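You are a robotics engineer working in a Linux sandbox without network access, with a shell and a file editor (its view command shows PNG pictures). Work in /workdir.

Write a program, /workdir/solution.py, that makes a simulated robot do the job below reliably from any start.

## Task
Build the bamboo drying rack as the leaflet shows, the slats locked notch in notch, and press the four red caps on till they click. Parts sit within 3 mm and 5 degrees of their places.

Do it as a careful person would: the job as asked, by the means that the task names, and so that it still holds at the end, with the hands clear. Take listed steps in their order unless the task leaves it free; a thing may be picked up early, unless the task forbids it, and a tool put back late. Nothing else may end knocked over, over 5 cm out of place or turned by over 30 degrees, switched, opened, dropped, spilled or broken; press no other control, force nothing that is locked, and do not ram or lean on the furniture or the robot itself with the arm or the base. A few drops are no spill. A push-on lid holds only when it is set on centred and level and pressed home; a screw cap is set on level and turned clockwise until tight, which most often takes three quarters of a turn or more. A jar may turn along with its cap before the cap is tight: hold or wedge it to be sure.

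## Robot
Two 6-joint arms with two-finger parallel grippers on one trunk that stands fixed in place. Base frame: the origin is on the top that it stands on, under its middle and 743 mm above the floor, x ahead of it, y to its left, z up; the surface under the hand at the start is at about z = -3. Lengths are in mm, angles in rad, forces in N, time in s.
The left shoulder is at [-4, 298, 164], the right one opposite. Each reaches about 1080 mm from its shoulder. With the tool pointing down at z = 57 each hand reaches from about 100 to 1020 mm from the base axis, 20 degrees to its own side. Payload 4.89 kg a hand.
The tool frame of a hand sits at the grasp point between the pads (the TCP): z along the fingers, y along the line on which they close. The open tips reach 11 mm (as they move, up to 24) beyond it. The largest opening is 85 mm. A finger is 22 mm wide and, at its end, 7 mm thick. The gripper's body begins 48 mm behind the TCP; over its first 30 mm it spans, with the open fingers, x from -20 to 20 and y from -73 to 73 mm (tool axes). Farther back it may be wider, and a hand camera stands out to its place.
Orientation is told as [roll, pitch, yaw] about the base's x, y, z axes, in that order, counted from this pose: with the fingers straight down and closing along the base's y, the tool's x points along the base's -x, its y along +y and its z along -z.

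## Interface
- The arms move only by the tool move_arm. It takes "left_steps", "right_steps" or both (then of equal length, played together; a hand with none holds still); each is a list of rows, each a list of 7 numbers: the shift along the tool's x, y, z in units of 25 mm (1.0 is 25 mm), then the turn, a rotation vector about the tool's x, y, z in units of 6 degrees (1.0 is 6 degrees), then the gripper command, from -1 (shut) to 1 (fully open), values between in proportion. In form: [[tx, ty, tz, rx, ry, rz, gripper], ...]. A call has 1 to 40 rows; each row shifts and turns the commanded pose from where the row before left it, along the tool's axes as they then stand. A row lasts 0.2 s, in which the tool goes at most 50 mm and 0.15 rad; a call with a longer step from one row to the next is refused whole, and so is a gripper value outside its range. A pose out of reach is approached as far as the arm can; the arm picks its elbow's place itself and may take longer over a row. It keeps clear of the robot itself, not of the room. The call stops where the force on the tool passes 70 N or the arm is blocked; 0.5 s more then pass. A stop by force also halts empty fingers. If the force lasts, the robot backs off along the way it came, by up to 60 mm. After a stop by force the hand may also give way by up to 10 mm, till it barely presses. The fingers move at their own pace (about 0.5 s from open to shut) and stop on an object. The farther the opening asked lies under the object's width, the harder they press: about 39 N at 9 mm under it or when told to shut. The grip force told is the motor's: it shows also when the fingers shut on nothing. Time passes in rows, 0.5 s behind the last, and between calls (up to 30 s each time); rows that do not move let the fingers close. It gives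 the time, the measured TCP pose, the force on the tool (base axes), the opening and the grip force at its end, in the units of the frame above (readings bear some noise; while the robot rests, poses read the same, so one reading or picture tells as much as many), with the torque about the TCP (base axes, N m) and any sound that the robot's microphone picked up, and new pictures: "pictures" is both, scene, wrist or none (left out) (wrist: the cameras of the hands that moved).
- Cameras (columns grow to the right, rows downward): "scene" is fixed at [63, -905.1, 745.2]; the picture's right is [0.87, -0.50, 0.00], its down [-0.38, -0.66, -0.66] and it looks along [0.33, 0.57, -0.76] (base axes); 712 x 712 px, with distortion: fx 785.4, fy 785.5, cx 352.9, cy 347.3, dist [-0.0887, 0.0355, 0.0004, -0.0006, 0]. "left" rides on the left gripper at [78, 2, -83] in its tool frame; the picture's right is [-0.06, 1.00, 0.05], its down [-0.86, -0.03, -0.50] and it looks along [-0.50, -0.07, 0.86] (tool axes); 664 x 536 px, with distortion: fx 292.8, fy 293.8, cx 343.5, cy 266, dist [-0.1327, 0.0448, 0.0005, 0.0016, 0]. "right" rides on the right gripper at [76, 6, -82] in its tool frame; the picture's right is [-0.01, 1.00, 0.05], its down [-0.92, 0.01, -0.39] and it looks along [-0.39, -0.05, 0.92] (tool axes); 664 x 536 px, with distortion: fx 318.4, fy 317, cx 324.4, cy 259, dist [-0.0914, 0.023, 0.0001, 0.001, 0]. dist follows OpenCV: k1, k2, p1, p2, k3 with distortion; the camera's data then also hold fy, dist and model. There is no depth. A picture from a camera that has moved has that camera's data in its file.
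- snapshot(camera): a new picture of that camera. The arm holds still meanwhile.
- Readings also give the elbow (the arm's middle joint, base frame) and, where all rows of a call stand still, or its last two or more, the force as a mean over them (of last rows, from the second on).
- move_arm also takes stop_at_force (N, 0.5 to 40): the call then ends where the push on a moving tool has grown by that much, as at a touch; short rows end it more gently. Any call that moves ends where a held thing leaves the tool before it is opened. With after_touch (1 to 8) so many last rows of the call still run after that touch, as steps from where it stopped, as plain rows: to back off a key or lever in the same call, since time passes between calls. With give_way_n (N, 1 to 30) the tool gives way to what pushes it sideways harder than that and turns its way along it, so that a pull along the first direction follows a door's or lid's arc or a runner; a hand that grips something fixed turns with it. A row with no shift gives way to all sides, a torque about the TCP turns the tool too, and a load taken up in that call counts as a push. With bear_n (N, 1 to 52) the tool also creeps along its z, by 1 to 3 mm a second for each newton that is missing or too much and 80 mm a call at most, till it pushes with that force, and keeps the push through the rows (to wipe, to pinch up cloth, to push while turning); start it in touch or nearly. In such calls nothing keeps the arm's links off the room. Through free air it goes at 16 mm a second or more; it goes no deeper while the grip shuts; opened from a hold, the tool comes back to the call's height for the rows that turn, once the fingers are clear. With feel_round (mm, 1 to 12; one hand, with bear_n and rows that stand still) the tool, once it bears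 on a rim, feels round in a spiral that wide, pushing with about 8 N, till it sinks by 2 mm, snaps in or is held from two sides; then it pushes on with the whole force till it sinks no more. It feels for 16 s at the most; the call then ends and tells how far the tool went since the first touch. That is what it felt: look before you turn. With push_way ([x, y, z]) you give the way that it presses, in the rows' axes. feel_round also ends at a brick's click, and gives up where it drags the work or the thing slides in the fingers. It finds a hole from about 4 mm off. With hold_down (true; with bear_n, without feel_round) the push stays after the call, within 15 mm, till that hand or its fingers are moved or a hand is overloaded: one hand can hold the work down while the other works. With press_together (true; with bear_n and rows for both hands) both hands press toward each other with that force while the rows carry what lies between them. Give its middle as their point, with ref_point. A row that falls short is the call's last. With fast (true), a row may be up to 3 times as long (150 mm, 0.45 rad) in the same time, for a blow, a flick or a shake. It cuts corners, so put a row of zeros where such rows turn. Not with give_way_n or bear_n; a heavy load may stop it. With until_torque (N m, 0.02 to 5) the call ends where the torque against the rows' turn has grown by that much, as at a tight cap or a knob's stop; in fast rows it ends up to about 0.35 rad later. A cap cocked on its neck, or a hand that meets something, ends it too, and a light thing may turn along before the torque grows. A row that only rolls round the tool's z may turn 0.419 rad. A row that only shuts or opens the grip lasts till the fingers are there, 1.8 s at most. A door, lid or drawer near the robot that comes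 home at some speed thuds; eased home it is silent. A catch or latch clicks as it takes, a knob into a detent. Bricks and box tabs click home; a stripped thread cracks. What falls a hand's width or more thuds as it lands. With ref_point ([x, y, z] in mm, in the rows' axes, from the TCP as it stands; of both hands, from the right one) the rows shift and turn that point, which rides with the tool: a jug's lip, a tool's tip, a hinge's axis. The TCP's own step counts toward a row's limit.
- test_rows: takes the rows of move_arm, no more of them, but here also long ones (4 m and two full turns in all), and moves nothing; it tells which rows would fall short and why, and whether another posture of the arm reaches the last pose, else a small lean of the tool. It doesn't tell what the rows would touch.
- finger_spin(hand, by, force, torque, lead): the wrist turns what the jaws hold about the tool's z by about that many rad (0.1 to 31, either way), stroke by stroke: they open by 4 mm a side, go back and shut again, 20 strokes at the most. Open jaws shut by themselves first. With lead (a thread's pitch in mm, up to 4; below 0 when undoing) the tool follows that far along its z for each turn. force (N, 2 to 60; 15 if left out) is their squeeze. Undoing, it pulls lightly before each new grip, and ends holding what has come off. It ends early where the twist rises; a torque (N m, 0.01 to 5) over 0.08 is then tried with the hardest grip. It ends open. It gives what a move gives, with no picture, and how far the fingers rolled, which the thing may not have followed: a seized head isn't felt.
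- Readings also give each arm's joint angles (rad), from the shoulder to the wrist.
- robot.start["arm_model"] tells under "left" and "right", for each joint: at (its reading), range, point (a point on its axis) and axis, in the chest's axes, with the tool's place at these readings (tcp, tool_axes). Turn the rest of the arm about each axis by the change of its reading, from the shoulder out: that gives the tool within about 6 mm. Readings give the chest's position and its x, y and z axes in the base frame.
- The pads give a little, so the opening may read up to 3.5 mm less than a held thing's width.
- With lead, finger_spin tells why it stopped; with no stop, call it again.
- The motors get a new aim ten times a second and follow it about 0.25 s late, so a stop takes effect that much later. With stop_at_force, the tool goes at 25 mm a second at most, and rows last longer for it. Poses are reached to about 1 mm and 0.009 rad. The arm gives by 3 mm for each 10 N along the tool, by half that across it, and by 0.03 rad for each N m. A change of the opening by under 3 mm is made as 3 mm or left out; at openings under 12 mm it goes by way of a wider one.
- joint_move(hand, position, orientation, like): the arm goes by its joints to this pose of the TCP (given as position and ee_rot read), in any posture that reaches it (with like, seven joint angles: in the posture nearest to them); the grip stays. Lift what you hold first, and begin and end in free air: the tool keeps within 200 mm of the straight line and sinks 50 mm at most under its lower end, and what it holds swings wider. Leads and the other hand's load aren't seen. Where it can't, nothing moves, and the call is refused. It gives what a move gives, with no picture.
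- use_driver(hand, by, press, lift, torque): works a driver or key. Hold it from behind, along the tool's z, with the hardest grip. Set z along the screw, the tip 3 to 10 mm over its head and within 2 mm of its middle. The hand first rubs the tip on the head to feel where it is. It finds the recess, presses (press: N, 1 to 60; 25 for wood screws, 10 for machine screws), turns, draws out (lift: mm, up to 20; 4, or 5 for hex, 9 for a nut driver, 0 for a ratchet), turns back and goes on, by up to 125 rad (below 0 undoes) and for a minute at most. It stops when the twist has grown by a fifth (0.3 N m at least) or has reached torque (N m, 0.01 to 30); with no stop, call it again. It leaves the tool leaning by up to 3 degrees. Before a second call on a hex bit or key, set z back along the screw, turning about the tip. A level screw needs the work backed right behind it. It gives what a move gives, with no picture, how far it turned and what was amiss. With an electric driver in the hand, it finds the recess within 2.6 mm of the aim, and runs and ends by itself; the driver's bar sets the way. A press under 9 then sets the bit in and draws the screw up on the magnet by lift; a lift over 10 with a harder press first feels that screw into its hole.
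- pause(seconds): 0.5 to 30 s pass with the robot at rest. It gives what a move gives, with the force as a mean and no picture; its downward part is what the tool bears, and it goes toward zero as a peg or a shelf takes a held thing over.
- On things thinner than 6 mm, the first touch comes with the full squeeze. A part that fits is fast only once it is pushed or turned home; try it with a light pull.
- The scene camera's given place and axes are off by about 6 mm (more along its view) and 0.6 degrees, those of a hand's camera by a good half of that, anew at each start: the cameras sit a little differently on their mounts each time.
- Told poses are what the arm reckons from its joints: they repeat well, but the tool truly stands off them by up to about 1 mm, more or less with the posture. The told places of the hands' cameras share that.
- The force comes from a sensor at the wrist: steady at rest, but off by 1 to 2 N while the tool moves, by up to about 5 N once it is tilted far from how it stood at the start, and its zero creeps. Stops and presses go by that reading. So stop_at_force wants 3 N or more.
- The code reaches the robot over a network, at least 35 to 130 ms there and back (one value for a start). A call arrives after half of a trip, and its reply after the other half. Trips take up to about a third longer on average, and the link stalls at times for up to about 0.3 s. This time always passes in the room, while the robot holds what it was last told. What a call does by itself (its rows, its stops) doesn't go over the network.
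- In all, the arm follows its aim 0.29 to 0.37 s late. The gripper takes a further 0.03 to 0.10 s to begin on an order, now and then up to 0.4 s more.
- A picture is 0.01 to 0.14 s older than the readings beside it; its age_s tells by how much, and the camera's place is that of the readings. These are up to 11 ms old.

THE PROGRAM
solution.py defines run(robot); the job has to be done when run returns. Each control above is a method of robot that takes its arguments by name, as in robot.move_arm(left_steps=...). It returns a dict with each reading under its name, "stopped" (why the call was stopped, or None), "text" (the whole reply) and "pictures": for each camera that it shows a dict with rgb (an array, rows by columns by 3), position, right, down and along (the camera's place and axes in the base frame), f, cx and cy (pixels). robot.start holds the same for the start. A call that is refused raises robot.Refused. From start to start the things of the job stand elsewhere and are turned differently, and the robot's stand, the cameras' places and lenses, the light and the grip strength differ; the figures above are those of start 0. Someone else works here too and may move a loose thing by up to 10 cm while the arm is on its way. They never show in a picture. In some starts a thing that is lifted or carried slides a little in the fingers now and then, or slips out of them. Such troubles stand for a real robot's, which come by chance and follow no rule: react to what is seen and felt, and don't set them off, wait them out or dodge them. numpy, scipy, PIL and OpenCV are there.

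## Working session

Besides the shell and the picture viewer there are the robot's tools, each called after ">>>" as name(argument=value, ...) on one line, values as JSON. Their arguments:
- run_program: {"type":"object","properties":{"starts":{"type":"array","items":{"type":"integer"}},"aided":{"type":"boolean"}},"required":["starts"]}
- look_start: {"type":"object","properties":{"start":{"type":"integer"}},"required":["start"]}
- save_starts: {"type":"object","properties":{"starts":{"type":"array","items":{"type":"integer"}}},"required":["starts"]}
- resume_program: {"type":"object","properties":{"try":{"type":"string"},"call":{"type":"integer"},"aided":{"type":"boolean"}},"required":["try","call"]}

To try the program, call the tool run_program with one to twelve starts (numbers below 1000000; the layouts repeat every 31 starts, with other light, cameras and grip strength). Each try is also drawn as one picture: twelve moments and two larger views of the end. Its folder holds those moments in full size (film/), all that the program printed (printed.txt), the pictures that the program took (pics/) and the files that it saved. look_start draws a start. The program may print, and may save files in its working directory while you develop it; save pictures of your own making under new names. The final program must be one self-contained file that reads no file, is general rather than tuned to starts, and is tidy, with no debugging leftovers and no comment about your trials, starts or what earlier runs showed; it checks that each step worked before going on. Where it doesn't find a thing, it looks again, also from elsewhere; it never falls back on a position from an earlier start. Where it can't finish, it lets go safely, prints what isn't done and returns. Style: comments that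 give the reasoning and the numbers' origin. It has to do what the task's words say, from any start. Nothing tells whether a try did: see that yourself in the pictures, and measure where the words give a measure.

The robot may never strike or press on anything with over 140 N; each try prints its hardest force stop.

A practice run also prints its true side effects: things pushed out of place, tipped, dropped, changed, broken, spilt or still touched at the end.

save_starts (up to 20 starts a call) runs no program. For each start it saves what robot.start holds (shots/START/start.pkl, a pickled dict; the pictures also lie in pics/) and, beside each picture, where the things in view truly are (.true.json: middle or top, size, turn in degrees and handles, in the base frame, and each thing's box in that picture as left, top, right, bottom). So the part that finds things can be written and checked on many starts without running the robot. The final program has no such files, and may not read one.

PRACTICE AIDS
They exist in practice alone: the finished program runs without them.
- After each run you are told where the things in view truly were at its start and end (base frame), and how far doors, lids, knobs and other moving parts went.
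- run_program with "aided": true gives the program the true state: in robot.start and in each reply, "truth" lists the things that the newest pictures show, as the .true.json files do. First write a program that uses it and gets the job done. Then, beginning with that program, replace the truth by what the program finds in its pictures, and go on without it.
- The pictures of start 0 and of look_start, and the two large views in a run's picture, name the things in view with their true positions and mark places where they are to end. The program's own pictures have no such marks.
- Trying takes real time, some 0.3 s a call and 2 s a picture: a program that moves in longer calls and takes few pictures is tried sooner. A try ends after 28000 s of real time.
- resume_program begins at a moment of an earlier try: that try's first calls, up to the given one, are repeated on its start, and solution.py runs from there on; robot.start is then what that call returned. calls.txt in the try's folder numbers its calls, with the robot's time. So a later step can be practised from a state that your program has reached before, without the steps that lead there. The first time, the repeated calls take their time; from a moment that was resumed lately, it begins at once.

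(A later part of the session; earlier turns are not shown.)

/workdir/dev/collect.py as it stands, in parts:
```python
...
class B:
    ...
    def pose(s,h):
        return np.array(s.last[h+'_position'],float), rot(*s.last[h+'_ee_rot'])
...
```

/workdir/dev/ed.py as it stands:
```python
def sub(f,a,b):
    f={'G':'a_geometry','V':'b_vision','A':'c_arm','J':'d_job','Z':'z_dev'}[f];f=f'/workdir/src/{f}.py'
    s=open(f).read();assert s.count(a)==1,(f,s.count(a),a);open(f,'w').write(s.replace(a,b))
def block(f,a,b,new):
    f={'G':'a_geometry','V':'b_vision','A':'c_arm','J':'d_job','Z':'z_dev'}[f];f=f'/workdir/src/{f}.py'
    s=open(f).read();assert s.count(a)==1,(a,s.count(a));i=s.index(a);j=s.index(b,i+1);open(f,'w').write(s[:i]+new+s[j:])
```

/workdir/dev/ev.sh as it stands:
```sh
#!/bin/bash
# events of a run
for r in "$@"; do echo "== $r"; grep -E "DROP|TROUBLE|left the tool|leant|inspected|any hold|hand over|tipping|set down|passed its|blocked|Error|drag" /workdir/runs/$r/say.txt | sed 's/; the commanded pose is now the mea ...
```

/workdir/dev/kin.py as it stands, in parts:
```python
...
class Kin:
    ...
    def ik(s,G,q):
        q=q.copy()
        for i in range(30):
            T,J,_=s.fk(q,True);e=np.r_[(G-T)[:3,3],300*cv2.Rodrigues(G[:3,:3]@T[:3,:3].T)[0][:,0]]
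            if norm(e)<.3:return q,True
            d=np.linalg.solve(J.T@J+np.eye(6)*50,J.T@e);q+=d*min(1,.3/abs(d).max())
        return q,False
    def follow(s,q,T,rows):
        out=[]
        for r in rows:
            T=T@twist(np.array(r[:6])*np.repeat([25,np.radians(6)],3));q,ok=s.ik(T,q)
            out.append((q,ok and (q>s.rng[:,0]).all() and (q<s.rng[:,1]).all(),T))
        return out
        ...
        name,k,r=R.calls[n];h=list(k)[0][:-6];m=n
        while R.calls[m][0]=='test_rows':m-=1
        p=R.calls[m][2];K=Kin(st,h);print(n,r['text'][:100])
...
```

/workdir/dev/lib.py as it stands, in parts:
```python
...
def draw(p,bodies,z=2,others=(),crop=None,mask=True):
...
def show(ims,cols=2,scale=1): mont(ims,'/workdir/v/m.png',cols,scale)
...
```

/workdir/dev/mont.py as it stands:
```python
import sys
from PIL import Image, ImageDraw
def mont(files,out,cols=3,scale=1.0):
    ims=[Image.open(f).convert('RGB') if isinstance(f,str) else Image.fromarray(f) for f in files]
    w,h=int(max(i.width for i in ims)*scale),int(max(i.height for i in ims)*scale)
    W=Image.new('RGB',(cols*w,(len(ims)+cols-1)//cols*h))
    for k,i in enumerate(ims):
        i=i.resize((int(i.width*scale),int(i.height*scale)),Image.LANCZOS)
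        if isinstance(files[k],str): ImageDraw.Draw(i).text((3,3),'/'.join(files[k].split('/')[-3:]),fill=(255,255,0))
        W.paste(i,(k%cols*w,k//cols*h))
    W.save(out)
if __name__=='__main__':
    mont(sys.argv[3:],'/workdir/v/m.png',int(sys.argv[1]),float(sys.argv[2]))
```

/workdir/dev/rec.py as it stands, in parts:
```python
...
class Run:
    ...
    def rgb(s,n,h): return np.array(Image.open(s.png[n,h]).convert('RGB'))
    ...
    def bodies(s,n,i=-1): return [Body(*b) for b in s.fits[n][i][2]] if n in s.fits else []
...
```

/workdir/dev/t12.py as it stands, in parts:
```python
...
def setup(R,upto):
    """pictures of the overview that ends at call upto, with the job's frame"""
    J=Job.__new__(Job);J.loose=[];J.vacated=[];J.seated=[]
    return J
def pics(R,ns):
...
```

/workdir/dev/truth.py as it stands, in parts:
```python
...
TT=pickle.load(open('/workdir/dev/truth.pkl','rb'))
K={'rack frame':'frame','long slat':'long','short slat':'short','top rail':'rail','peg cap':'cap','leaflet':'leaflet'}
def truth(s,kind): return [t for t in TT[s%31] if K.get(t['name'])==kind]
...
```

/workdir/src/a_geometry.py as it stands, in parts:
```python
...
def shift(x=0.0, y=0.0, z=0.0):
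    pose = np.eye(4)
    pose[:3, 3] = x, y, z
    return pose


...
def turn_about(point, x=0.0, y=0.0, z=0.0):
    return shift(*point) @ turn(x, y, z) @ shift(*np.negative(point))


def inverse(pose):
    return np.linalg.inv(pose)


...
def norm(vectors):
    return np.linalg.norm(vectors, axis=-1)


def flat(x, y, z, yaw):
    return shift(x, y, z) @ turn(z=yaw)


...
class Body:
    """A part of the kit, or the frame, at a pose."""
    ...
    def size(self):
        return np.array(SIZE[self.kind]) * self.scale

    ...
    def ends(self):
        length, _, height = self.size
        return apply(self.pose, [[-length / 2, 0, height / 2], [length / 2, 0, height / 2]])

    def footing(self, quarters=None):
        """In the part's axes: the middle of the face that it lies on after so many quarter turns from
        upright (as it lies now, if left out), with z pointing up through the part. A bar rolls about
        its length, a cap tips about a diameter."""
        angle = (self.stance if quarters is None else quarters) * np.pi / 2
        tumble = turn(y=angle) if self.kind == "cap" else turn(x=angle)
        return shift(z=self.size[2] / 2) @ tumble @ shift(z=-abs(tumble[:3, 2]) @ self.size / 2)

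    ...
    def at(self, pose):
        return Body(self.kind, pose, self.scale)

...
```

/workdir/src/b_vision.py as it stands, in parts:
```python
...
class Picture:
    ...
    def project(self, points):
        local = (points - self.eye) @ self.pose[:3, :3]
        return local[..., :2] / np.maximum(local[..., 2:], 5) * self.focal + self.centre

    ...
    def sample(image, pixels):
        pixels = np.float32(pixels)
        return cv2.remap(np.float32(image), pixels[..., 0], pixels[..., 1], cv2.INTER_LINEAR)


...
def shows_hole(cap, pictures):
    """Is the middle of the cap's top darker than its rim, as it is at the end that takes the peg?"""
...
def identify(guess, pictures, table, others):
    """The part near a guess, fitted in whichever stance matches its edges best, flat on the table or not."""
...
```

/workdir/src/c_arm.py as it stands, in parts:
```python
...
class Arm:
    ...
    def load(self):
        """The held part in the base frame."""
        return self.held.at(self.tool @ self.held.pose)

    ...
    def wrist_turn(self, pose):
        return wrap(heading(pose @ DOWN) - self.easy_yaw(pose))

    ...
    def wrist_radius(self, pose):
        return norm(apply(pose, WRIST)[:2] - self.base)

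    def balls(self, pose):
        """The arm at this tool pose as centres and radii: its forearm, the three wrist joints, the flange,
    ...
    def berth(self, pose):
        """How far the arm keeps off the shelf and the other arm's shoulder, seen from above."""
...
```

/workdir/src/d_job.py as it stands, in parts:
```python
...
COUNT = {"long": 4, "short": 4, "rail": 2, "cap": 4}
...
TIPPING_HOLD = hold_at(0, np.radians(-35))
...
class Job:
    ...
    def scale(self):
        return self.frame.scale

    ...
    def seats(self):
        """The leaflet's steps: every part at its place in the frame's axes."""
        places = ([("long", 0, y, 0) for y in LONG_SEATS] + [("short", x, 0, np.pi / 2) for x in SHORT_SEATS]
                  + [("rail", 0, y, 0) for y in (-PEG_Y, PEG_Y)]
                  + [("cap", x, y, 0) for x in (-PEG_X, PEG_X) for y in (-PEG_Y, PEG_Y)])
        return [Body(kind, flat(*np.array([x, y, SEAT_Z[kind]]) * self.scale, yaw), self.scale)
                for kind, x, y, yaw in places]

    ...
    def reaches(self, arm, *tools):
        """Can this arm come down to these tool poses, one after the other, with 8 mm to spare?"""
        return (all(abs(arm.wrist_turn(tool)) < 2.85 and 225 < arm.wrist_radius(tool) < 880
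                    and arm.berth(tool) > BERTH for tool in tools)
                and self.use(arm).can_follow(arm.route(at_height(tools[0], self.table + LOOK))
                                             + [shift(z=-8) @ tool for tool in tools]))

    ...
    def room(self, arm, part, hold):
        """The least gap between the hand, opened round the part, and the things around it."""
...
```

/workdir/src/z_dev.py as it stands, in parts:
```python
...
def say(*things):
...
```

>>> run_program(starts=[0,3,7,10], aided=true)

```text
start 0: the program ran to its end; ended at 912 s after 836 calls; force stops 0; side effects: none; picture: runs/018_start0/film.png
truly, at the start (base frame, mm): rack frame middle [280.0, -171.0, 24.0], turned -2.0 degrees; long slat middle [385.0, -307.0, 5.0], turned 6.0 degrees; short slat middle [355.0, -639.0, 5.0], turned 7.0 degrees; long slat middle [403.0, -341.0, 5.0], turned 9.0 degrees; short slat middle [462.0, -501.0, 5.0], turned 1.0 degrees; long slat middle [422.0, -383.0, 5.0], turned -174.0 degrees; short slat middle [396.0, -554.0, 5.0], turned 6.0 degrees; long slat middle [411.0, -581.0, 5.0], turned -174.0 degrees; short slat middle [292.0, 28.0, 5.0], turned 8.0 degrees; top rail middle [269.0, 101.0, 3.0], turned 3.0 degrees; top rail middle [379.0, -460.0, 3.0], turned 12.0 degrees; peg cap middle [468.0, -6.0, 5.0], turned 154.0 degrees; peg cap middle [451.0, 73.0, 5.0], turned -23.0 degrees; peg cap middle [489.0, -167.0, 5.0], turned 97.0 degrees; peg cap middle [456.0, -182.0, 5.0], turned -144.0 degrees; leaflet middle [631.0, -142.0, 130.0], turned -82.0 degrees
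truly, at the end (base frame, mm): rack frame middle [281.0, -172.0, 24.0], turned -2.0 degrees; long slat middle [385.0, -307.0, 5.0], turned 6.0 degrees; short slat middle [355.0, -639.0, 5.0], turned 7.0 degrees; long slat middle [403.0, -341.0, 5.0], turned 9.0 degrees; short slat middle [462.0, -501.0, 5.0], turned 1.0 degrees; long slat middle [422.0, -383.0, 5.0], turned -174.0 degrees; short slat middle [396.0, -554.0, 5.0], turned 6.0 degrees; long slat middle [411.0, -581.0, 5.0], turned -174.0 degrees; short slat middle [292.0, 28.0, 5.0], turned 8.0 degrees; top rail middle [284.0, -77.0, 35.0], turned -2.0 degrees; top rail middle [277.0, -267.0, 35.0], turned 178.0 degrees; peg cap middle [401.0, -81.0, 49.0], turned 153.0 degrees; peg cap middle [437.0, 58.0, 5.0], turned -9.0 degrees; peg cap middle [489.0, -167.0, 5.0], turned 97.0 degrees; peg cap middle [393.0, -272.0, 49.0], turned -177.0 degrees
rail: the part has slipped out of the fingers
cap: the part has slipped out of the fingers
cap: the part has slipped out of the fingers
cap: there is no room to stand the cap up
cap: there is no room to stand the cap up
cap: there is no room to stand the cap up
cap: there is no room to stand the cap up
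cap: there is no room to stand the cap up
cap: there is no room to stand the cap up
cap: there is no room to stand the cap up
Stopped: a cap isn't in after 8 tries
Not done. Still to fit: 4 x long slat, 4 x short slat, 2 x cap

start 3: the program ran to its end; ended at 1010 s after 893 calls; force stops 0; side effects: none; picture: runs/018_start3/film.png
truly, at the start (base frame, mm): rack frame middle [302.0, 32.0, 27.0], turned -91.0 degrees; long slat middle [318.0, -142.0, 7.0], turned -1.0 degrees; short slat middle [348.0, -196.0, 7.0], turned 180.0 degrees; long slat middle [461.0, -327.0, 7.0], turned -2.0 degrees; short slat middle [316.0, -354.0, 7.0], turned -15.0 degrees; long slat middle [314.0, -226.0, 7.0], turned -2.0 degrees; short slat middle [240.0, -398.0, 7.0], turned -9.0 degrees; long slat middle [333.0, -282.0, 7.0], turned 8.0 degrees; short slat middle [283.0, -451.0, 7.0], turned -4.0 degrees; top rail middle [338.0, 295.0, 5.0], turned 8.0 degrees; top rail middle [341.0, 216.0, 5.0], turned -4.0 degrees; peg cap middle [447.0, 171.0, 7.0], turned 102.0 degrees; peg cap middle [446.0, 67.0, 7.0], turned 109.0 degrees; peg cap middle [449.0, 13.0, 7.0], turned -21.0 degrees; peg cap middle [461.0, -67.0, 7.0], turned -152.0 degrees; leaflet middle [588.0, -7.0, 132.0], turned -91.0 degrees
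truly, at the end (base frame, mm): rack frame middle [302.0, 32.0, 27.0], turned -91.0 degrees; long slat middle [318.0, -142.0, 7.0], turned -1.0 degrees; short slat middle [348.0, -196.0, 7.0], turned 180.0 degrees; long slat middle [461.0, -327.0, 7.0], turned -2.0 degrees; short slat middle [316.0, -354.0, 7.0], turned -15.0 degrees; long slat middle [314.0, -226.0, 7.0], turned -2.0 degrees; short slat middle [240.0, -398.0, 7.0], turned -9.0 degrees; long slat middle [333.0, -282.0, 7.0], turned 8.0 degrees; short slat middle [283.0, -451.0, 7.0], turned -4.0 degrees; top rail middle [203.0, 33.0, 39.0], turned -91.0 degrees; top rail middle [401.0, 31.0, 39.0], turned -91.0 degrees; peg cap middle [368.0, 226.0, 8.0], turned -8.0 degrees; peg cap middle [446.0, 67.0, 7.0], turned 109.0 degrees; peg cap middle [201.0, -87.0, 53.0], turned -127.0 degrees; peg cap middle [400.0, -90.0, 55.0], turned 151.0 degrees
rail: the hands find no place to turn the part over
rail: the part has slipped out of the fingers
cap: the part has slipped out of the fingers
cap: the part has slipped out of the fingers
cap: there is no room to stand the cap up
cap: there is no room to stand the cap up
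cap: there is no room to stand the cap up
cap: there is no room to stand the cap up
cap: there is no room to stand the cap up
cap: there is no room to stand the cap up
cap: there is no room to stand the cap up
Stopped: a cap isn't in after 8 tries
Not done. Still to fit: 4 x long slat, 4 x short slat, 2 x cap

start 7: the program ran to its end; ended at 675 s after 290 calls; force stops 0; side effects: none; picture: runs/018_start7/film.png
truly, at the start (base frame, mm): rack frame middle [345.0, -124.0, 26.0], turned -82.0 degrees; long slat middle [385.0, -284.0, 6.0], turned 10.0 degrees; short slat middle [373.0, -340.0, 6.0], turned -174.0 degrees; long slat middle [316.0, -507.0, 6.0], turned 174.0 degrees; short slat middle [421.0, -455.0, 6.0], turned 2.0 degrees; long slat middle [434.0, -369.0, 6.0], turned 9.0 degrees; short slat middle [421.0, -402.0, 6.0], turned 11.0 degrees; long slat middle [432.0, -568.0, 6.0], turned 14.0 degrees; short slat middle [583.0, -484.0, 6.0], turned 16.0 degrees; top rail middle [395.0, 144.0, 4.0], turned 5.0 degrees; top rail middle [336.0, 84.0, 4.0], turned -4.0 degrees; peg cap middle [532.0, -90.0, 6.0], turned 129.0 degrees; peg cap middle [561.0, -267.0, 6.0], turned 166.0 degrees; peg cap middle [518.0, 49.0, 6.0], turned -160.0 degrees; peg cap middle [495.0, -152.0, 6.0], turned 85.0 degrees; pink food colour bottle middle [583.0, -786.0, 404.0], turned -82.0 degrees
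truly, at the end (base frame, mm): rack frame middle [345.0, -124.0, 26.0], turned -82.0 degrees; long slat middle [385.0, -284.0, 6.0], turned 10.0 degrees; short slat middle [373.0, -340.0, 6.0], turned -174.0 degrees; long slat middle [316.0, -507.0, 6.0], turned 174.0 degrees; short slat middle [421.0, -455.0, 6.0], turned 2.0 degrees; long slat middle [434.0, -369.0, 6.0], turned 9.0 degrees; short slat middle [421.0, -402.0, 6.0], turned 11.0 degrees; long slat middle [432.0, -568.0, 6.0], turned 14.0 degrees; short slat middle [583.0, -484.0, 6.0], turned 16.0 degrees; top rail middle [247.0, -138.0, 38.0], turned -82.0 degrees; top rail middle [444.0, -110.0, 38.0], turned -82.0 degrees; peg cap middle [230.0, -17.0, 52.0], turned -104.0 degrees; peg cap middle [264.0, -258.0, 52.0], turned 52.0 degrees; peg cap middle [427.0, 11.0, 53.0], turned -86.0 degrees; peg cap middle [461.0, -230.0, 52.0], turned 37.0 degrees
rail: the part has slipped out of the fingers
cap: the part has slipped out of the fingers
cap: the part has slipped out of the fingers
Not done. Still to fit: 4 x long slat, 4 x short slat

start 10: the program ran to its end; ended at 612 s after 268 calls; force stops 0; side effects: none; picture: runs/018_start10/film.png
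truly, at the start (base frame, mm): rack frame middle [322.0, -3.0, 28.0], turned -82.0 degrees; long slat middle [392.0, -178.0, 7.0], turned 17.0 degrees; short slat middle [391.0, -282.0, 7.0], turned -168.0 degrees; long slat middle [401.0, -241.0, 7.0], turned 6.0 degrees; short slat middle [370.0, -426.0, 7.0], turned 9.0 degrees; long slat middle [324.0, -380.0, 7.0], turned 9.0 degrees; short slat middle [414.0, -462.0, 7.0], turned 5.0 degrees; long slat middle [388.0, -326.0, 7.0], turned 7.0 degrees; short slat middle [400.0, -507.0, 7.0], turned -2.0 degrees; top rail middle [264.0, 217.0, 5.0], turned 15.0 degrees; top rail middle [312.0, 172.0, 5.0], turned 9.0 degrees; peg cap middle [454.0, 153.0, 7.0], turned 110.0 degrees; peg cap middle [452.0, 57.0, 7.0], turned 25.0 degrees; peg cap middle [508.0, -87.0, 7.0], turned -141.0 degrees; peg cap middle [482.0, -55.0, 7.0], turned -16.0 degrees; leaflet middle [623.0, -32.0, 132.0], turned -82.0 degrees
truly, at the end (base frame, mm): rack frame middle [323.0, -5.0, 28.0], turned -82.0 degrees; long slat middle [392.0, -178.0, 7.0], turned 17.0 degrees; short slat middle [391.0, -282.0, 7.0], turned -168.0 degrees; long slat middle [401.0, -241.0, 7.0], turned 6.0 degrees; short slat middle [370.0, -426.0, 7.0], turned 9.0 degrees; long slat middle [324.0, -380.0, 7.0], turned 9.0 degrees; short slat middle [414.0, -462.0, 7.0], turned 5.0 degrees; long slat middle [388.0, -326.0, 7.0], turned 7.0 degrees; short slat middle [400.0, -507.0, 7.0], turned -2.0 degrees; top rail middle [223.0, -20.0, 40.0], turned -82.0 degrees; top rail middle [423.0, 10.0, 40.0], turned -82.0 degrees; peg cap middle [405.0, 131.0, 55.0], turned 163.0 degrees; peg cap middle [206.0, 102.0, 54.0], turned 140.0 degrees; peg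 cap middle [241.0, -141.0, 54.0], turned 86.0 degrees; peg cap middle [440.0, -112.0, 54.0], turned -56.0 degrees; light switch rocker middle [683.0, 361.0, 502.0], turned to 7.0 degrees (shut -7.0, open 7.0)
truly, parts that move: light switch rocker turns from -7 (shut) to 7 (open) degrees: 7 at the start, 7 to 7 on the way, 7 at the end
cap: the part has slipped out of the fingers
cap: the part has slipped out of the fingers
Not done. Still to fit: 4 x long slat, 4 x short slat
```

```bash
cd /workdir/dev; ./ev.sh 018_start0 | head -18; ./ev.sh 018_start3 | head -20;  ./ev.sh 018_start7 018_start10
```

```text
== 018_start0
#70 DROP rail 12 17
#106   inspected 5 rail [314.1 -293.9 20.1] 1.11 -> [318.2 -294.0 12.5] 0 [2.5 -23.7] [49, 98, 53, 66] 
#107   any hold right rail 0 [318.2 -294.0 12.5] [108.7 0.0 27.5] [-7.0 0.0] berth 309.88 room 3.16
#115   set down [269.2 101.0 3.0] 0 -0.50
#145 DROP cap 7 13
#179   inspected 5 cap [417.6 -57.8 16.3] 1.32 -> [417.3 -57.1 4.6] 0 [-0.0 -0.0] [100, 100, 43, 65, 54, 68, 45, 66, 49, 67, 49, 68, 55, 66] [1.0 1.0 1.1 1.1 1.1]
#224 DROP cap 4 40
#259   inspected 5 cap [436.9 56.1 4.3] 1.49 -> [437.4 56.8 6.0] 1 [-0.0 -0.0] [49, 58, 59, 62, 58, 55, 74, 75, 77, 76, 54, 61, 61, 66] [1.1 0.9]
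#260   any hold left cap 1 [437.4 56.8 6.0] [0.0 0.0 26.3] [0.0 0.0] berth 338.20 room 4.46
#322 TROUBLE there is no room to stand the cap up
#345   any hold left cap 1 [437.4 56.8 6.0] [0.0 0.0 26.3] [0.0 0.0] berth 338.20 room 4.46
#407 TROUBLE there is no room to stand the cap up
#432   any hold left cap 1 [437.4 56.8 6.0] [0.0 0.0 26.3] [0.0 0.0] berth 338.20 room 4.46
#494 TROUBLE there is no room to stand the cap up
#517   any hold left cap 1 [437.4 56.8 6.0] [0.0 0.0 26.3] [0.0 0.0] berth 338.20 room 4.46
#579 TROUBLE there is no room to stand the cap up
#602   any hold left cap 1 [437.4 56.8 6.0] [0.0 0.0 26.3] [0.0 0.0] berth 338.20 room 4.46
== 018_start3
#40   inspected 9 short [241.4 -398.0 10.4] 1.35 -> [240.4 -397.8 6.9] 2 [0.0 0.0] [75, 75, 48, 51, 80, 79, 42, 48] 
#52   inspected 5 short [319.9 -356.6 14.4] 1.39 -> [316.4 -354.1 7.8] 0 [0.0 0.0] [83, 83, 41, 59, 71, 72, 43, 56] 
#53   any hold right short 2 [240.4 -397.8 6.9] [-21.9 0.0 28.7] [21.0 -0.0] berth 54.15 room 3.86
#53 TROUBLE the hands find no place to turn the part over
#84 DROP rail 2 24
#121   inspected 5 rail [341.3 215.6 10.4] 1.33 -> [341.3 215.5 5.6] 0 [0.0 -0.0] [100, 100, 35, 42] 
#171 DROP cap 6 14
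#207   inspected 5 cap [432.3 -61.2 14.4] 1.38 -> [432.9 -61.5 7.3] 0 [-0.0 0.0] [96, 96, 56, 58, 55, 67, 55, 58, 61, 65, 59, 65, 58, 67] [1.0 1.1 1.1 1.1 1.0]
#258 DROP cap 6 21
#294   inspected 5 cap [367.5 227.2 6.4] 1.49 -> [367.8 226.3 8.4] 1 [0.0 -0.0] [47, 60, 58, 62, 56, 58, 88, 89, 90, 89, 84, 83, 65, 65] [0.8 1.0]
#295   any hold left cap 1 [367.8 226.3 8.4] [0.0 0.0 26.3] [0.0 0.0] berth 443.54 room 4.38
#360 TROUBLE there is no room to stand the cap up
#383   any hold left cap 1 [367.8 226.3 8.4] [0.0 0.0 26.3] [0.0 0.0] berth 443.54 room 4.38
#448 TROUBLE there is no room to stand the cap up
#472   any hold left cap 1 [367.8 226.3 8.4] [0.0 0.0 26.3] [0.0 0.0] berth 443.54 room 4.38
#537 TROUBLE there is no room to stand the cap up
#561   any hold left cap 1 [367.8 226.3 8.4] [0.0 0.0 26.3] [0.0 0.0] berth 443.54 room 4.38
#626 TROUBLE there is no room to stand the cap up
#649   any hold left cap 1 [367.8 226.3 8.4] [0.0 0.0 26.3] [0.0 0.0] berth 443.54 room 4.38
== 018_start7
#48 DROP rail 5 25
#83   inspected 5 rail [308.0 84.0 9.5] 1.32 -> [309.5 83.5 3.9] 0 [-0.0 0.0] [96, 97, 22, 44] 
#128 DROP cap 4 13
#166   inspected 5 cap [488.5 -149.0 13.5] 1.45 -> [487.6 -148.8 6.1] 0 [0.0 0.0] [100, 100, 47, 59, 53, 68, 48, 69, 48, 67, 45, 62, 51, 60] [1.0 1.1 1.0 1.1 1.1]
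#213 DROP cap 11 17
#250   inspected 5 cap [456.5 22.8 13.5] 1.34 -> [456.0 22.6 6.1] 0 [0.0 -0.0] [100, 100, 44, 56, 42, 67, 40, 62, 41, 65, 55, 67, 49, 61] [1.0 1.0 1.0 1.0 1.1]
== 018_start10
#123 DROP cap 17 26
#160   inspected 5 cap [307.9 -176.5 5.9] 1.38 -> [307.7 -176.8 7.3] 0 [0.0 0.0] [100, 100, 52, 55, 52, 64, 50, 60, 55, 56, 57, 55, 59, 58] [1.1 1.0 1.0 1.0 1.0]
#209 DROP cap 7 37
#248   inspected 5 cap [448.6 88.9 17.9] 1.44 -> [448.3 89.2 6.6] 0 [-0.0 -0.0] [100, 100, 32, 57, 45, 63, 45, 63, 37, 65, 47, 62, 48, 59] [1.1 1.1 1.1 1.1 1.1]
```

```bash
cd /workdir/dev && grep -E "^#(1[3-6][0-9]|2[1-5][0-9]) " ../runs/018_start3/say.txt | grep -E "cap|insert|proud|pressed|heard|held" | cut -c1-170; python3 - <<'E'
from kin import *
R=Run('018_start3')
import re,collections
for n in (38,39,40):
    print([(t['name'],np.round(t['centre']),t.get('tilt')) for t in R.calls[n][2].get('truth',[]) if 'short' in t['name']])
C=collections.Counter(re.sub(r'(row|by) [-\d., ]+|[\d.]+ rad|\[.*\]','',R.calls[n][2]['text'])[:190] for n in range(296,361) if R.calls[n][0]=='test_rows')
for k,v in C.items():print(v,k)
E
```

```text
#133   inserted -0.12 [0.5 0.4 -0.3]
#137   proud 0.11 [0.0 0.1 0.7]
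#148   held [-0.0 0.4 -0.6 -0.0 6.8 0.6] 0.88 [0.1 0.1 0.7 3.0 10.9 1.4] 19.60
#155   inserted -0.64 [0.3 0.2 -0.3]
#159   proud 0.21 [0.4 0.1 0.3]
#165 cap right [460.5 -66.1] 0.00 -45.73 0.00 193.78
#210 cap right [432.9 -61.5] -0.00 -45.74 0.00 196.78
#216   held [0.2 0.1 -0.0 0.0 -0.0 -0.0] 1.00 [0.3 0.3 0.4 1.0 1.0 1.0] 17.20
#220   inserted 1.67 [0.4 0.2 1.7]
#221    ! 534.50 ['heard: snap']
#224   proud 1.79 [-0.4 0.2 1.4]
#229 cap right [447.7 13.9] 0.00 -105.76 0.00 242.37
#235   held [0.2 0.0 -0.0 0.0 -0.0 -0.0] 1.00 [0.4 0.3 0.4 1.0 1.0 1.0] 17.20
#243    ! 579.00 ['heard: snap', "stopped in row 19 (right hand): the force on the tool changed by as much as was asked; the commanded pose now lies on the row's line, as
#243   inserted 0.55 [0.0 0.3 -1.8]
#247   proud 0.79 [-0.5 -0.3 2.0]
#253 cap left [446.8 172.2] 0.00 44.35 0.00 425.46
#258 DROP cap 6 21
[('short slat', array([ 348., -196.,    7.]), 0), ('short slat', array([ 316., -354.,    7.]), 0), ('short slat', array([ 240., -398.,    7.]), 0), ('short slat', array([ 283., -451.,    7.]), 0)]
[('short slat', array([ 348., -196.,    7.]), 0), ('short slat', array([ 316., -354.,    7.]), 0), ('short slat', array([ 240., -398.,    7.]), 0), ('short slat', array([ 283., -451.,    7.]), 0)]
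[('short slat', array([ 348., -196.,    7.]), 0), ('short slat', array([ 316., -354.,    7.]), 0), ('short slat', array([ 240., -398.,    7.]), 0), ('short slat', array([ 283., -451.,    7.]), 0)]
65 every row is in reach
```

```bash
cd /workdir/dev && cat truth.py | head -20; python3 - <<'E'
import pickle,glob,json,collections
T=pickle.load(open('truth.pkl','rb'))
print(type(T),list(T)[:3] if isinstance(T,dict) else len(T)); 
k=list(T)[0] if isinstance(T,dict) else 0
print(T[k][:2] if isinstance(T[k],list) else T[k])
C=collections.Counter()
for f in glob.glob('/workdir/shots/*/pics/*.true.json'):
    d=json.load(open(f)); d=d if isinstance(d,list) else d.get('things',d)
    for t in d:
        if any(w in t['name'] for w in('slat','rail','peg')): C[t['name'],t.get('tilt')]+=1
print(C)
E
grep -h "shelf" ../runs/01[2-8]*/say.txt | head -40 | cut -c1-60 | tr '\n' ';'
```

```text
import json,pickle,glob,numpy as np,os
def build():
    TT={}
    for s in range(31):
        T=[]
        def add(t):
            if 'centre' in t and not any(u['name']==t['name'] and np.linalg.norm(np.subtract(u['centre'],t['centre']))<5 for u in T): T.append(t)
        for c in('scene','left','right'):
            for t in json.load(open(f'/workdir/shots/{s}/pics/000_{c}.true.json'))['things']: add(t)
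        for d in glob.glob('/workdir/runs/00[67]_*'):
            if int(d.split('start')[1])%31==s:
                for r in pickle.load(open(d+'/log.pkl','rb')):
                    for t in r['truth']: add(t)
        TT[s]=T
    pickle.dump(TT,open('/workdir/dev/truth.pkl','wb'))
if not os.path.exists('/workdir/dev/truth.pkl'): build()
TT=pickle.load(open('/workdir/dev/truth.pkl','rb'))
K={'rack frame':'frame','long slat':'long','short slat':'short','top rail':'rail','peg cap':'cap','leaflet':'leaflet'}
def truth(s,kind): return [t for t in TT[s%31] if K.get(t['name'])==kind]
def scale(s): return truth(s,'frame')[0]['size'][0]/280
<class 'dict'> [0, 1, 2]
[{'name': 'rack frame', 'centre': [280.0, -171.0, 24.0], 'size': [268.0, 210.0, 54.0], 'yaw': -2.0, 'tilt': 0, 'foot_top_z': [-3.0, 51.0], 'box': [144, 196, 354, 381]}, {'name': 'long slat', 'centre': [385.0, -307.0, 5.0], 'size': [257.0, 11.0, 15.0], 'yaw': 6.0, 'tilt': 0, 'foot_top_z': [-3.0, 12.0], 'box': [258, 279, 428, 377]}]
Counter({('long slat', 0): 384, ('short slat', 0): 381, ('peg cap', 0): 381, ('top rail', 0): 192})
#19 shelf ([232.2 -541.4] -7.45);#19 shelf ([292.0 -546.6] -4.01);#19 shelf ([427.2 -682.6] 7.45);#19 shelf ([226.3 -540.6] -9.74);#19 shelf ([394.4 -536.0] 11.46);#19 shelf ([265.2 -617.4] -7.45);#19 shelf ([319.1 -526.0] -5.73);#19 shelf ([232.2 -541.4] -7.45);#19 shelf ([427.2 -682.6] 7.45);#19 shelf ([373.0 -556.0] 0.00);#19 shelf ([265.2 -617.4] -7.45);#19 shelf ([436.2 -703.0] 8.59);#19 shelf ([427.4 -588.0] 11.46);#19 shelf ([307.0 -547.8] -0.57);#19 shelf ([472.2 -686.6] 7.45);
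```

```bash
cd /workdir/dev && cat > fake.py <<'E'
from kin import *
import lib
class Fake:
    Refused=KeyError
    def __init__(s,n):
        s.start=pickle.load(open(f'/workdir/shots/{n}/start.pkl','rb'));s.K={h:Kin(s.start,h) for h in('left','right')};s.n=0
    def test_rows(s,**k):
        h=list(k)[0][:-6];s.n+=1;a=s.J.arms[h]
        out=s.K[h].follow(s.q[h],a.aim,k[h+'_steps'])
        ok=all(o and (a.wrist_radius(T)>255 or T[2,3]>60) for q,o,T in out)
        return {'text':'ok' if ok else 'short'}
def world(n,built=()):
    F=Fake(n);J=F.J=Job(F);F.q={}
    for h,a in J.arms.items():
        a.aim=a.parking;F.q[h],ok=F.K[h].ik(a.aim,np.array([0,-.3,1.5,1.2,1.57,0]));assert ok
    sc=TR.scale(n)
    def B(k,t): return Body(k,flat(*t['centre'][:2],tz,np.radians(t['yaw'])),sc)
    f=TR.truth(n,'frame')[0];tz=f['foot_top_z'][0];J.frame=B('frame',f)
    for k in COUNT:(J.vacated if k in built else J.loose).extend(B(k,t) for t in TR.truth(n,k))
    J.seated=[s for s in J.seats() if s.kind in built]
    y=min(-535,min(p.ends[:,1].min() for p in J.loose+J.vacated)-45)
    for a in J.arms.values():a.shelf=flat(240,y,0,0)
    return J,F
E
cat > t15.py <<'E'
from fake import *
J,F=world(3,('long','short','rail'))
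cap=J.loose.pop();cap=cap.at(flat(330,-200,J.table,0)@inverse(cap.footing(1)))
for yaw in range(0,360,45):
  b=cap.at(turn_about(cap.middle,z=np.radians(yaw))@cap.pose)
  for arm in J.arms.values():
    after=b.at(b.pose@b.footing()@inverse(b.footing(b.stance-1)));hold=b.footing()@TIPPING_HOLD
    tools=b.pose@hold,after.pose@hold
    print(yaw,arm.hand,tools[0][:3,2],tools[1][:3,2],'room %.1f %.1f'%(J.room(arm,b,hold),J.room(arm,after,shift(z=2)@hold)),[(round(arm.wrist_turn(t),1),round(arm.wrist_radius(t)),round(arm.berth(t))) for t in tools],J.reaches(arm,*tools))
print(arm.balls(tools[1])[0].round())
E
python3 t15.py | sed 's/np.float64//g'
```

```text
0 right [ 0.57  0.   -0.82] [-0.82  0.   -0.57] room 4.2 2.4 [((-0.5), 249, 134), ((-0.2), 535, 121)] False
0 left [ 0.57  0.   -0.82] [-0.82  0.   -0.57] room 4.2 2.4 [((1.2), 631, -1), ((0.7), 789, 142)] False
45 right [ 0.41  0.41 -0.82] [-0.58 -0.58 -0.57] room 4.2 -2.5 [((0.9), 197, 107), ((0.3), 565, 211)] False
45 left [ 0.41  0.41 -0.82] [-0.58 -0.58 -0.57] room 4.2 -2.5 [((2.0), 746, -53), ((1.4), 630, 154)] False
90 right [ 0.    0.57 -0.82] [-0.   -0.82 -0.57] room 4.2 -2.6 [((1.8), 278, 29), ((0.8), 514, 230)] True
90 left [ 0.    0.57 -0.82] [-0.   -0.82 -0.57] room 4.2 -4.2 [((2.6), 818, 20), ((2.3), 484, 144)] True
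135 right [-0.41  0.41 -0.82] [ 0.58 -0.58 -0.57] room 4.2 2.4 [((2.4), 394, 42), ((1.4), 391, 180)] True
135 left [-0.41  0.41 -0.82] [ 0.58 -0.58 -0.57] room 4.2 -19.0 [((-3.0), 820, 85), ((-2.9), 480, 75)] False
180 right [-0.57  0.   -0.82] [ 0.82 -0.   -0.57] room 4.2 2.4 [((2.9), 476, 110), ((2.4), 226, 154)] False
180 left [-0.57  0.   -0.82] [ 0.82 -0.   -0.57] room 4.2 2.4 [((-2.3), 750, 141), ((-1.9), 622, -24)] False
225 right [-0.41 -0.41 -0.82] [ 0.58  0.58 -0.57] room -25.9 2.4 [((-2.8), 500, 161), ((-1.4), 134, 142)] False
225 left [-0.41 -0.41 -0.82] [ 0.58  0.58 -0.57] room -25.4 2.4 [((-1.6), 636, 171), ((-1.1), 783, -116)] False
270 right [-0.   -0.57 -0.82] [ 0.    0.82 -0.57] room -12.5 2.4 [((-2.2), 460, 175), ((-1.1), 270, 0)] False
270 left [-0.   -0.57 -0.82] [ 0.    0.82 -0.57] room -13.7 2.4 [((-0.8), 540, 127), ((-0.5), 880, -1)] False
315 right [ 0.41 -0.41 -0.82] [-0.58  0.58 -0.57] room -10.2 2.4 [((-1.5), 366, 168), ((-0.6), 429, 3)] False
315 left [ 0.41 -0.41 -0.82] [-0.58  0.58 -0.57] room -12.5 2.4 [((0.2), 537, 72), ((0.1), 882, 93)] False
[[ 428.  -72.  241.]
 [ 459. -112.  241.]
 [ 489. -151.  241.]
 [ 519. -191.  241.]
 [ 550. -231.  241.]
 [ 449. -308.  241.]
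 [ 484. -354.  159.]
 [ 431. -301.  107.]
 [ 396. -266.   72.]
 [ 419. -225.   64.]
 [ 355. -289.   64.]
 [ 354. -232.  136.]]
```

```bash
cd /workdir/dev && cat > t16.py <<'E'
from t12 import *
ims=[]
for run,n in [(a.split(':')[0],int(a.split(':')[1])) for a in sys.argv[1:]]:
    R=Run(run);N=[m for m in sorted(R.calls) if 0<m<=n and R.calls[m][2].get('pictures')][-5:];cap=R.bodies(n)[0]
    print([(t['centre'],t['yaw'],t['tilt']) for t in R.calls[n][2]['truth'] if 'cap' in t['name'] and norm(t['centre']-cap.middle)<20],cap.pose[:3,2])
    for p in pics(R,N):
        c=p.project(cap.middle).astype(int)
        im=draw(p,[cap],5,crop=(c[0]-25,c[1]-25,c[0]+25,c[1]+25));im=(255*(im/255)**.7).astype('uint8')
        cv2.putText(im,'%.2f'%((p.eye-cap.middle)@cap.pose[:3,2]/norm(p.eye-cap.middle)),(5,20),0,.7,(255,255,255),2);ims.append(im)
show(ims,5)
E
python3 t16.py 018_start0:259 018_start3:294
```

```text
[([437.0, 58.0, 5.0], -9.0, 90)] [-0.21 -0.98  0.  ]
[([368.0, 226.0, 8.0], -8.0, 90)] [-0.1  -0.99 -0.  ]
```

View /workdir/v/m.png

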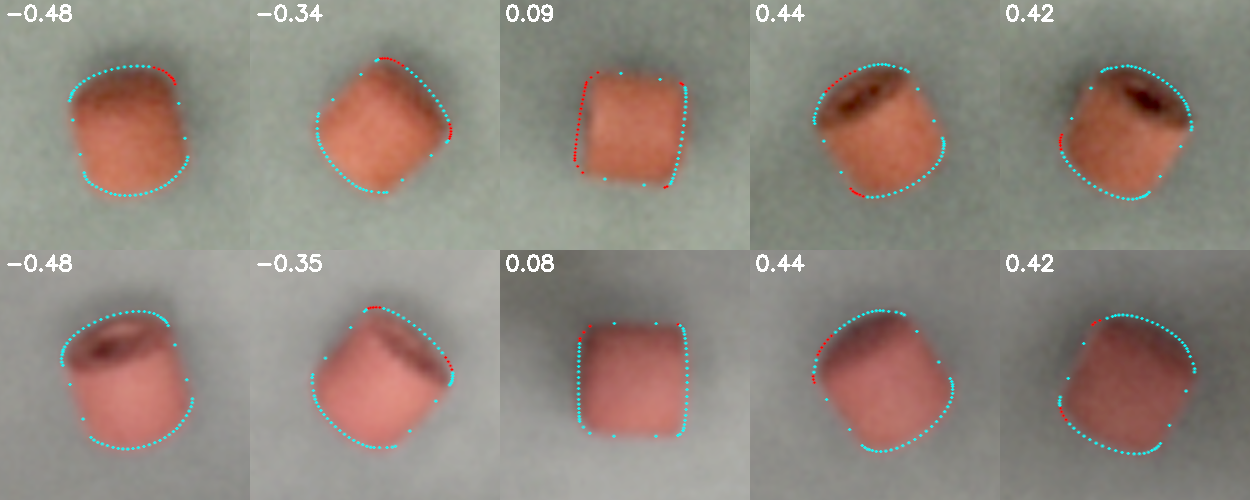

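```bash
cd /workdir/dev && python3 - <<'E'
from ed import *
block('V','def shows_hole(','def identify(','''def hollowness(cap, pictures):
    """By what share the middle of the cap's top is darker than its rim on both sides, as it is at the
    end that takes the peg. It is tried at several depths, since the fit may be a mm or two off."""
    axis, dips = cap.pose[:3, 2], [0.0]
    for picture in pictures:
        sight = (picture.eye - cap.middle) / norm(picture.eye - cap.middle)
        if sight @ axis > 0.25:
            across = np.cross(sight, axis) / norm(np.cross(sight, axis))
            centres = cap.middle + np.outer(cap.size[2] / 2 + np.arange(-2.5, 1.1, 0.5), axis)
            lines = centres[:, None] + np.outer([-6.5, -6, -5.5, -1.5, 0, 1.5, 5.5, 6, 6.5], across * cap.scale)
            one, middle, other = picture.sample(picture.rgb[..., 0] + 8, picture.project(lines)).reshape(-1, 3, 3).mean(2).T
            dips.append(1 - (middle / np.minimum(one, other)).min())
    return max(dips)


''')
block('V','    if part.kind == "cap" and shows_hole(part, views):','\n\ndef colour_share','''    if part.kind == "cap":
        flipped = part.at(part.pose @ inverse(part.footing(2)))
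        part.ratios = 100 * np.array([hollowness(part, views), hollowness(flipped, views)])  #DEV
        if hollowness(part, views) > (hollowness(flipped, views) if part.stance else 0.1):
            part.pose = flipped.pose
    return part
''')
E
cat > t17.py <<'E'
from t12 import *
import re
for d in sorted(glob.glob('/workdir/runs/'+sys.argv[1]+'_*')):
    R=Run(d)
    for l in open(d+'/say.txt'):
        m=re.match(r'#(\d+)\s+inspected 5 cap',l)
        if m:
            n=int(m[1]);N=[m for m in sorted(R.calls) if 0<m<=n and R.calls[m][2].get('pictures')][-5:];cap=R.bodies(n)[0];P=pics(R,N)
            f=cap.at(cap.pose@inverse(cap.footing(2)))
            print(d[-10:],n,[t['tilt'] for t in R.calls[n][2]['truth'] if 'cap' in t['name'] and norm(t['centre']-cap.middle)<20],np.array([hollowness(cap,[p]) for p in P]),np.array([hollowness(f,[p]) for p in P]))
E
timeout 500 python3 t17.py '01[678]'
```

```text
17_start35 450 [0] [0. 0. 0. 0. 0.] [0. 0. 0. 0. 0.]
018_start0 179 [0] [0. 0. 0. 0. 0.] [0. 0. 0. 0. 0.]
018_start0 259 [90] [0.   0.   0.   0.3  0.54] [0. 0. 0. 0. 0.]
18_start10 160 [0] [0. 0. 0. 0. 0.] [0. 0. 0. 0. 0.]
18_start10 248 [0] [0. 0. 0. 0. 0.] [0. 0. 0. 0. 0.]
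018_start3 207 [0] [0. 0. 0. 0. 0.] [0. 0. 0. 0. 0.]
018_start3 294 [90] [0.   0.   0.   0.13 0.04] [0.23 0.1  0.   0.   0.  ]
018_start7 166 [0] [0. 0. 0. 0. 0.] [0. 0. 0. 0. 0.]
018_start7 250 [0] [0. 0. 0. 0. 0.] [0. 0. 0. 0. 0.]
```

```bash
cd /workdir/dev && python3 - <<'E'
import truth as TR,numpy as np
for s in range(31):
    kit=[t for t in TR.TT[s] if t['name'] in TR.K and t['name']!='leaflet']
    ys=[t['centre'][1] for t in kit]
    o=[(t['name'][:14],*map(int,t['centre'][:2]),int(max(t['size'][:2]))) for t in TR.TT[s] if t['name'] not in TR.K and t['centre'][2]<250 and t['centre'][0]<650 and abs(t['centre'][1])<600]
    print(s,int(min(ys)),int(TR.truth(s,'frame')[0]['centre'][1]),int(max(ys)),o)
E
```

```text
0 -639 -171 101 [('sambal', 293, 318, 51), ('mayonnaise', 387, 331, 51)]
1 -452 23 289 [('satay', 430, 345, 49), ('chutney', 361, 379, 49)]
2 -481 53 306 []
3 -451 32 295 []
4 -557 -90 119 []
5 -530 -15 214 []
6 -445 49 320 [('chutney', 310, 384, 50), ('satay', 431, 354, 50)]
7 -568 -124 144 []
8 -500 35 281 [('chutney', 324, 365, 46)]
9 -439 64 334 [('chutney', 317, 393, 48)]
10 -507 -3 217 []
11 -506 -13 232 []
12 -512 -35 230 []Traceback (most recent call last):
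  File "<stdin>", line 5, in <module>
KeyError: 'size'
```

```bash
cd /workdir/dev && python3 - <<'E'
from lib import *
from PIL import Image
show([np.array(Image.open(f'/workdir/shots/{s}/pics/000_scene.png').convert('RGB'))[:600] for s in (1,2,4,8,15,17)],3,.6)
E
```

```text
(no output)
```

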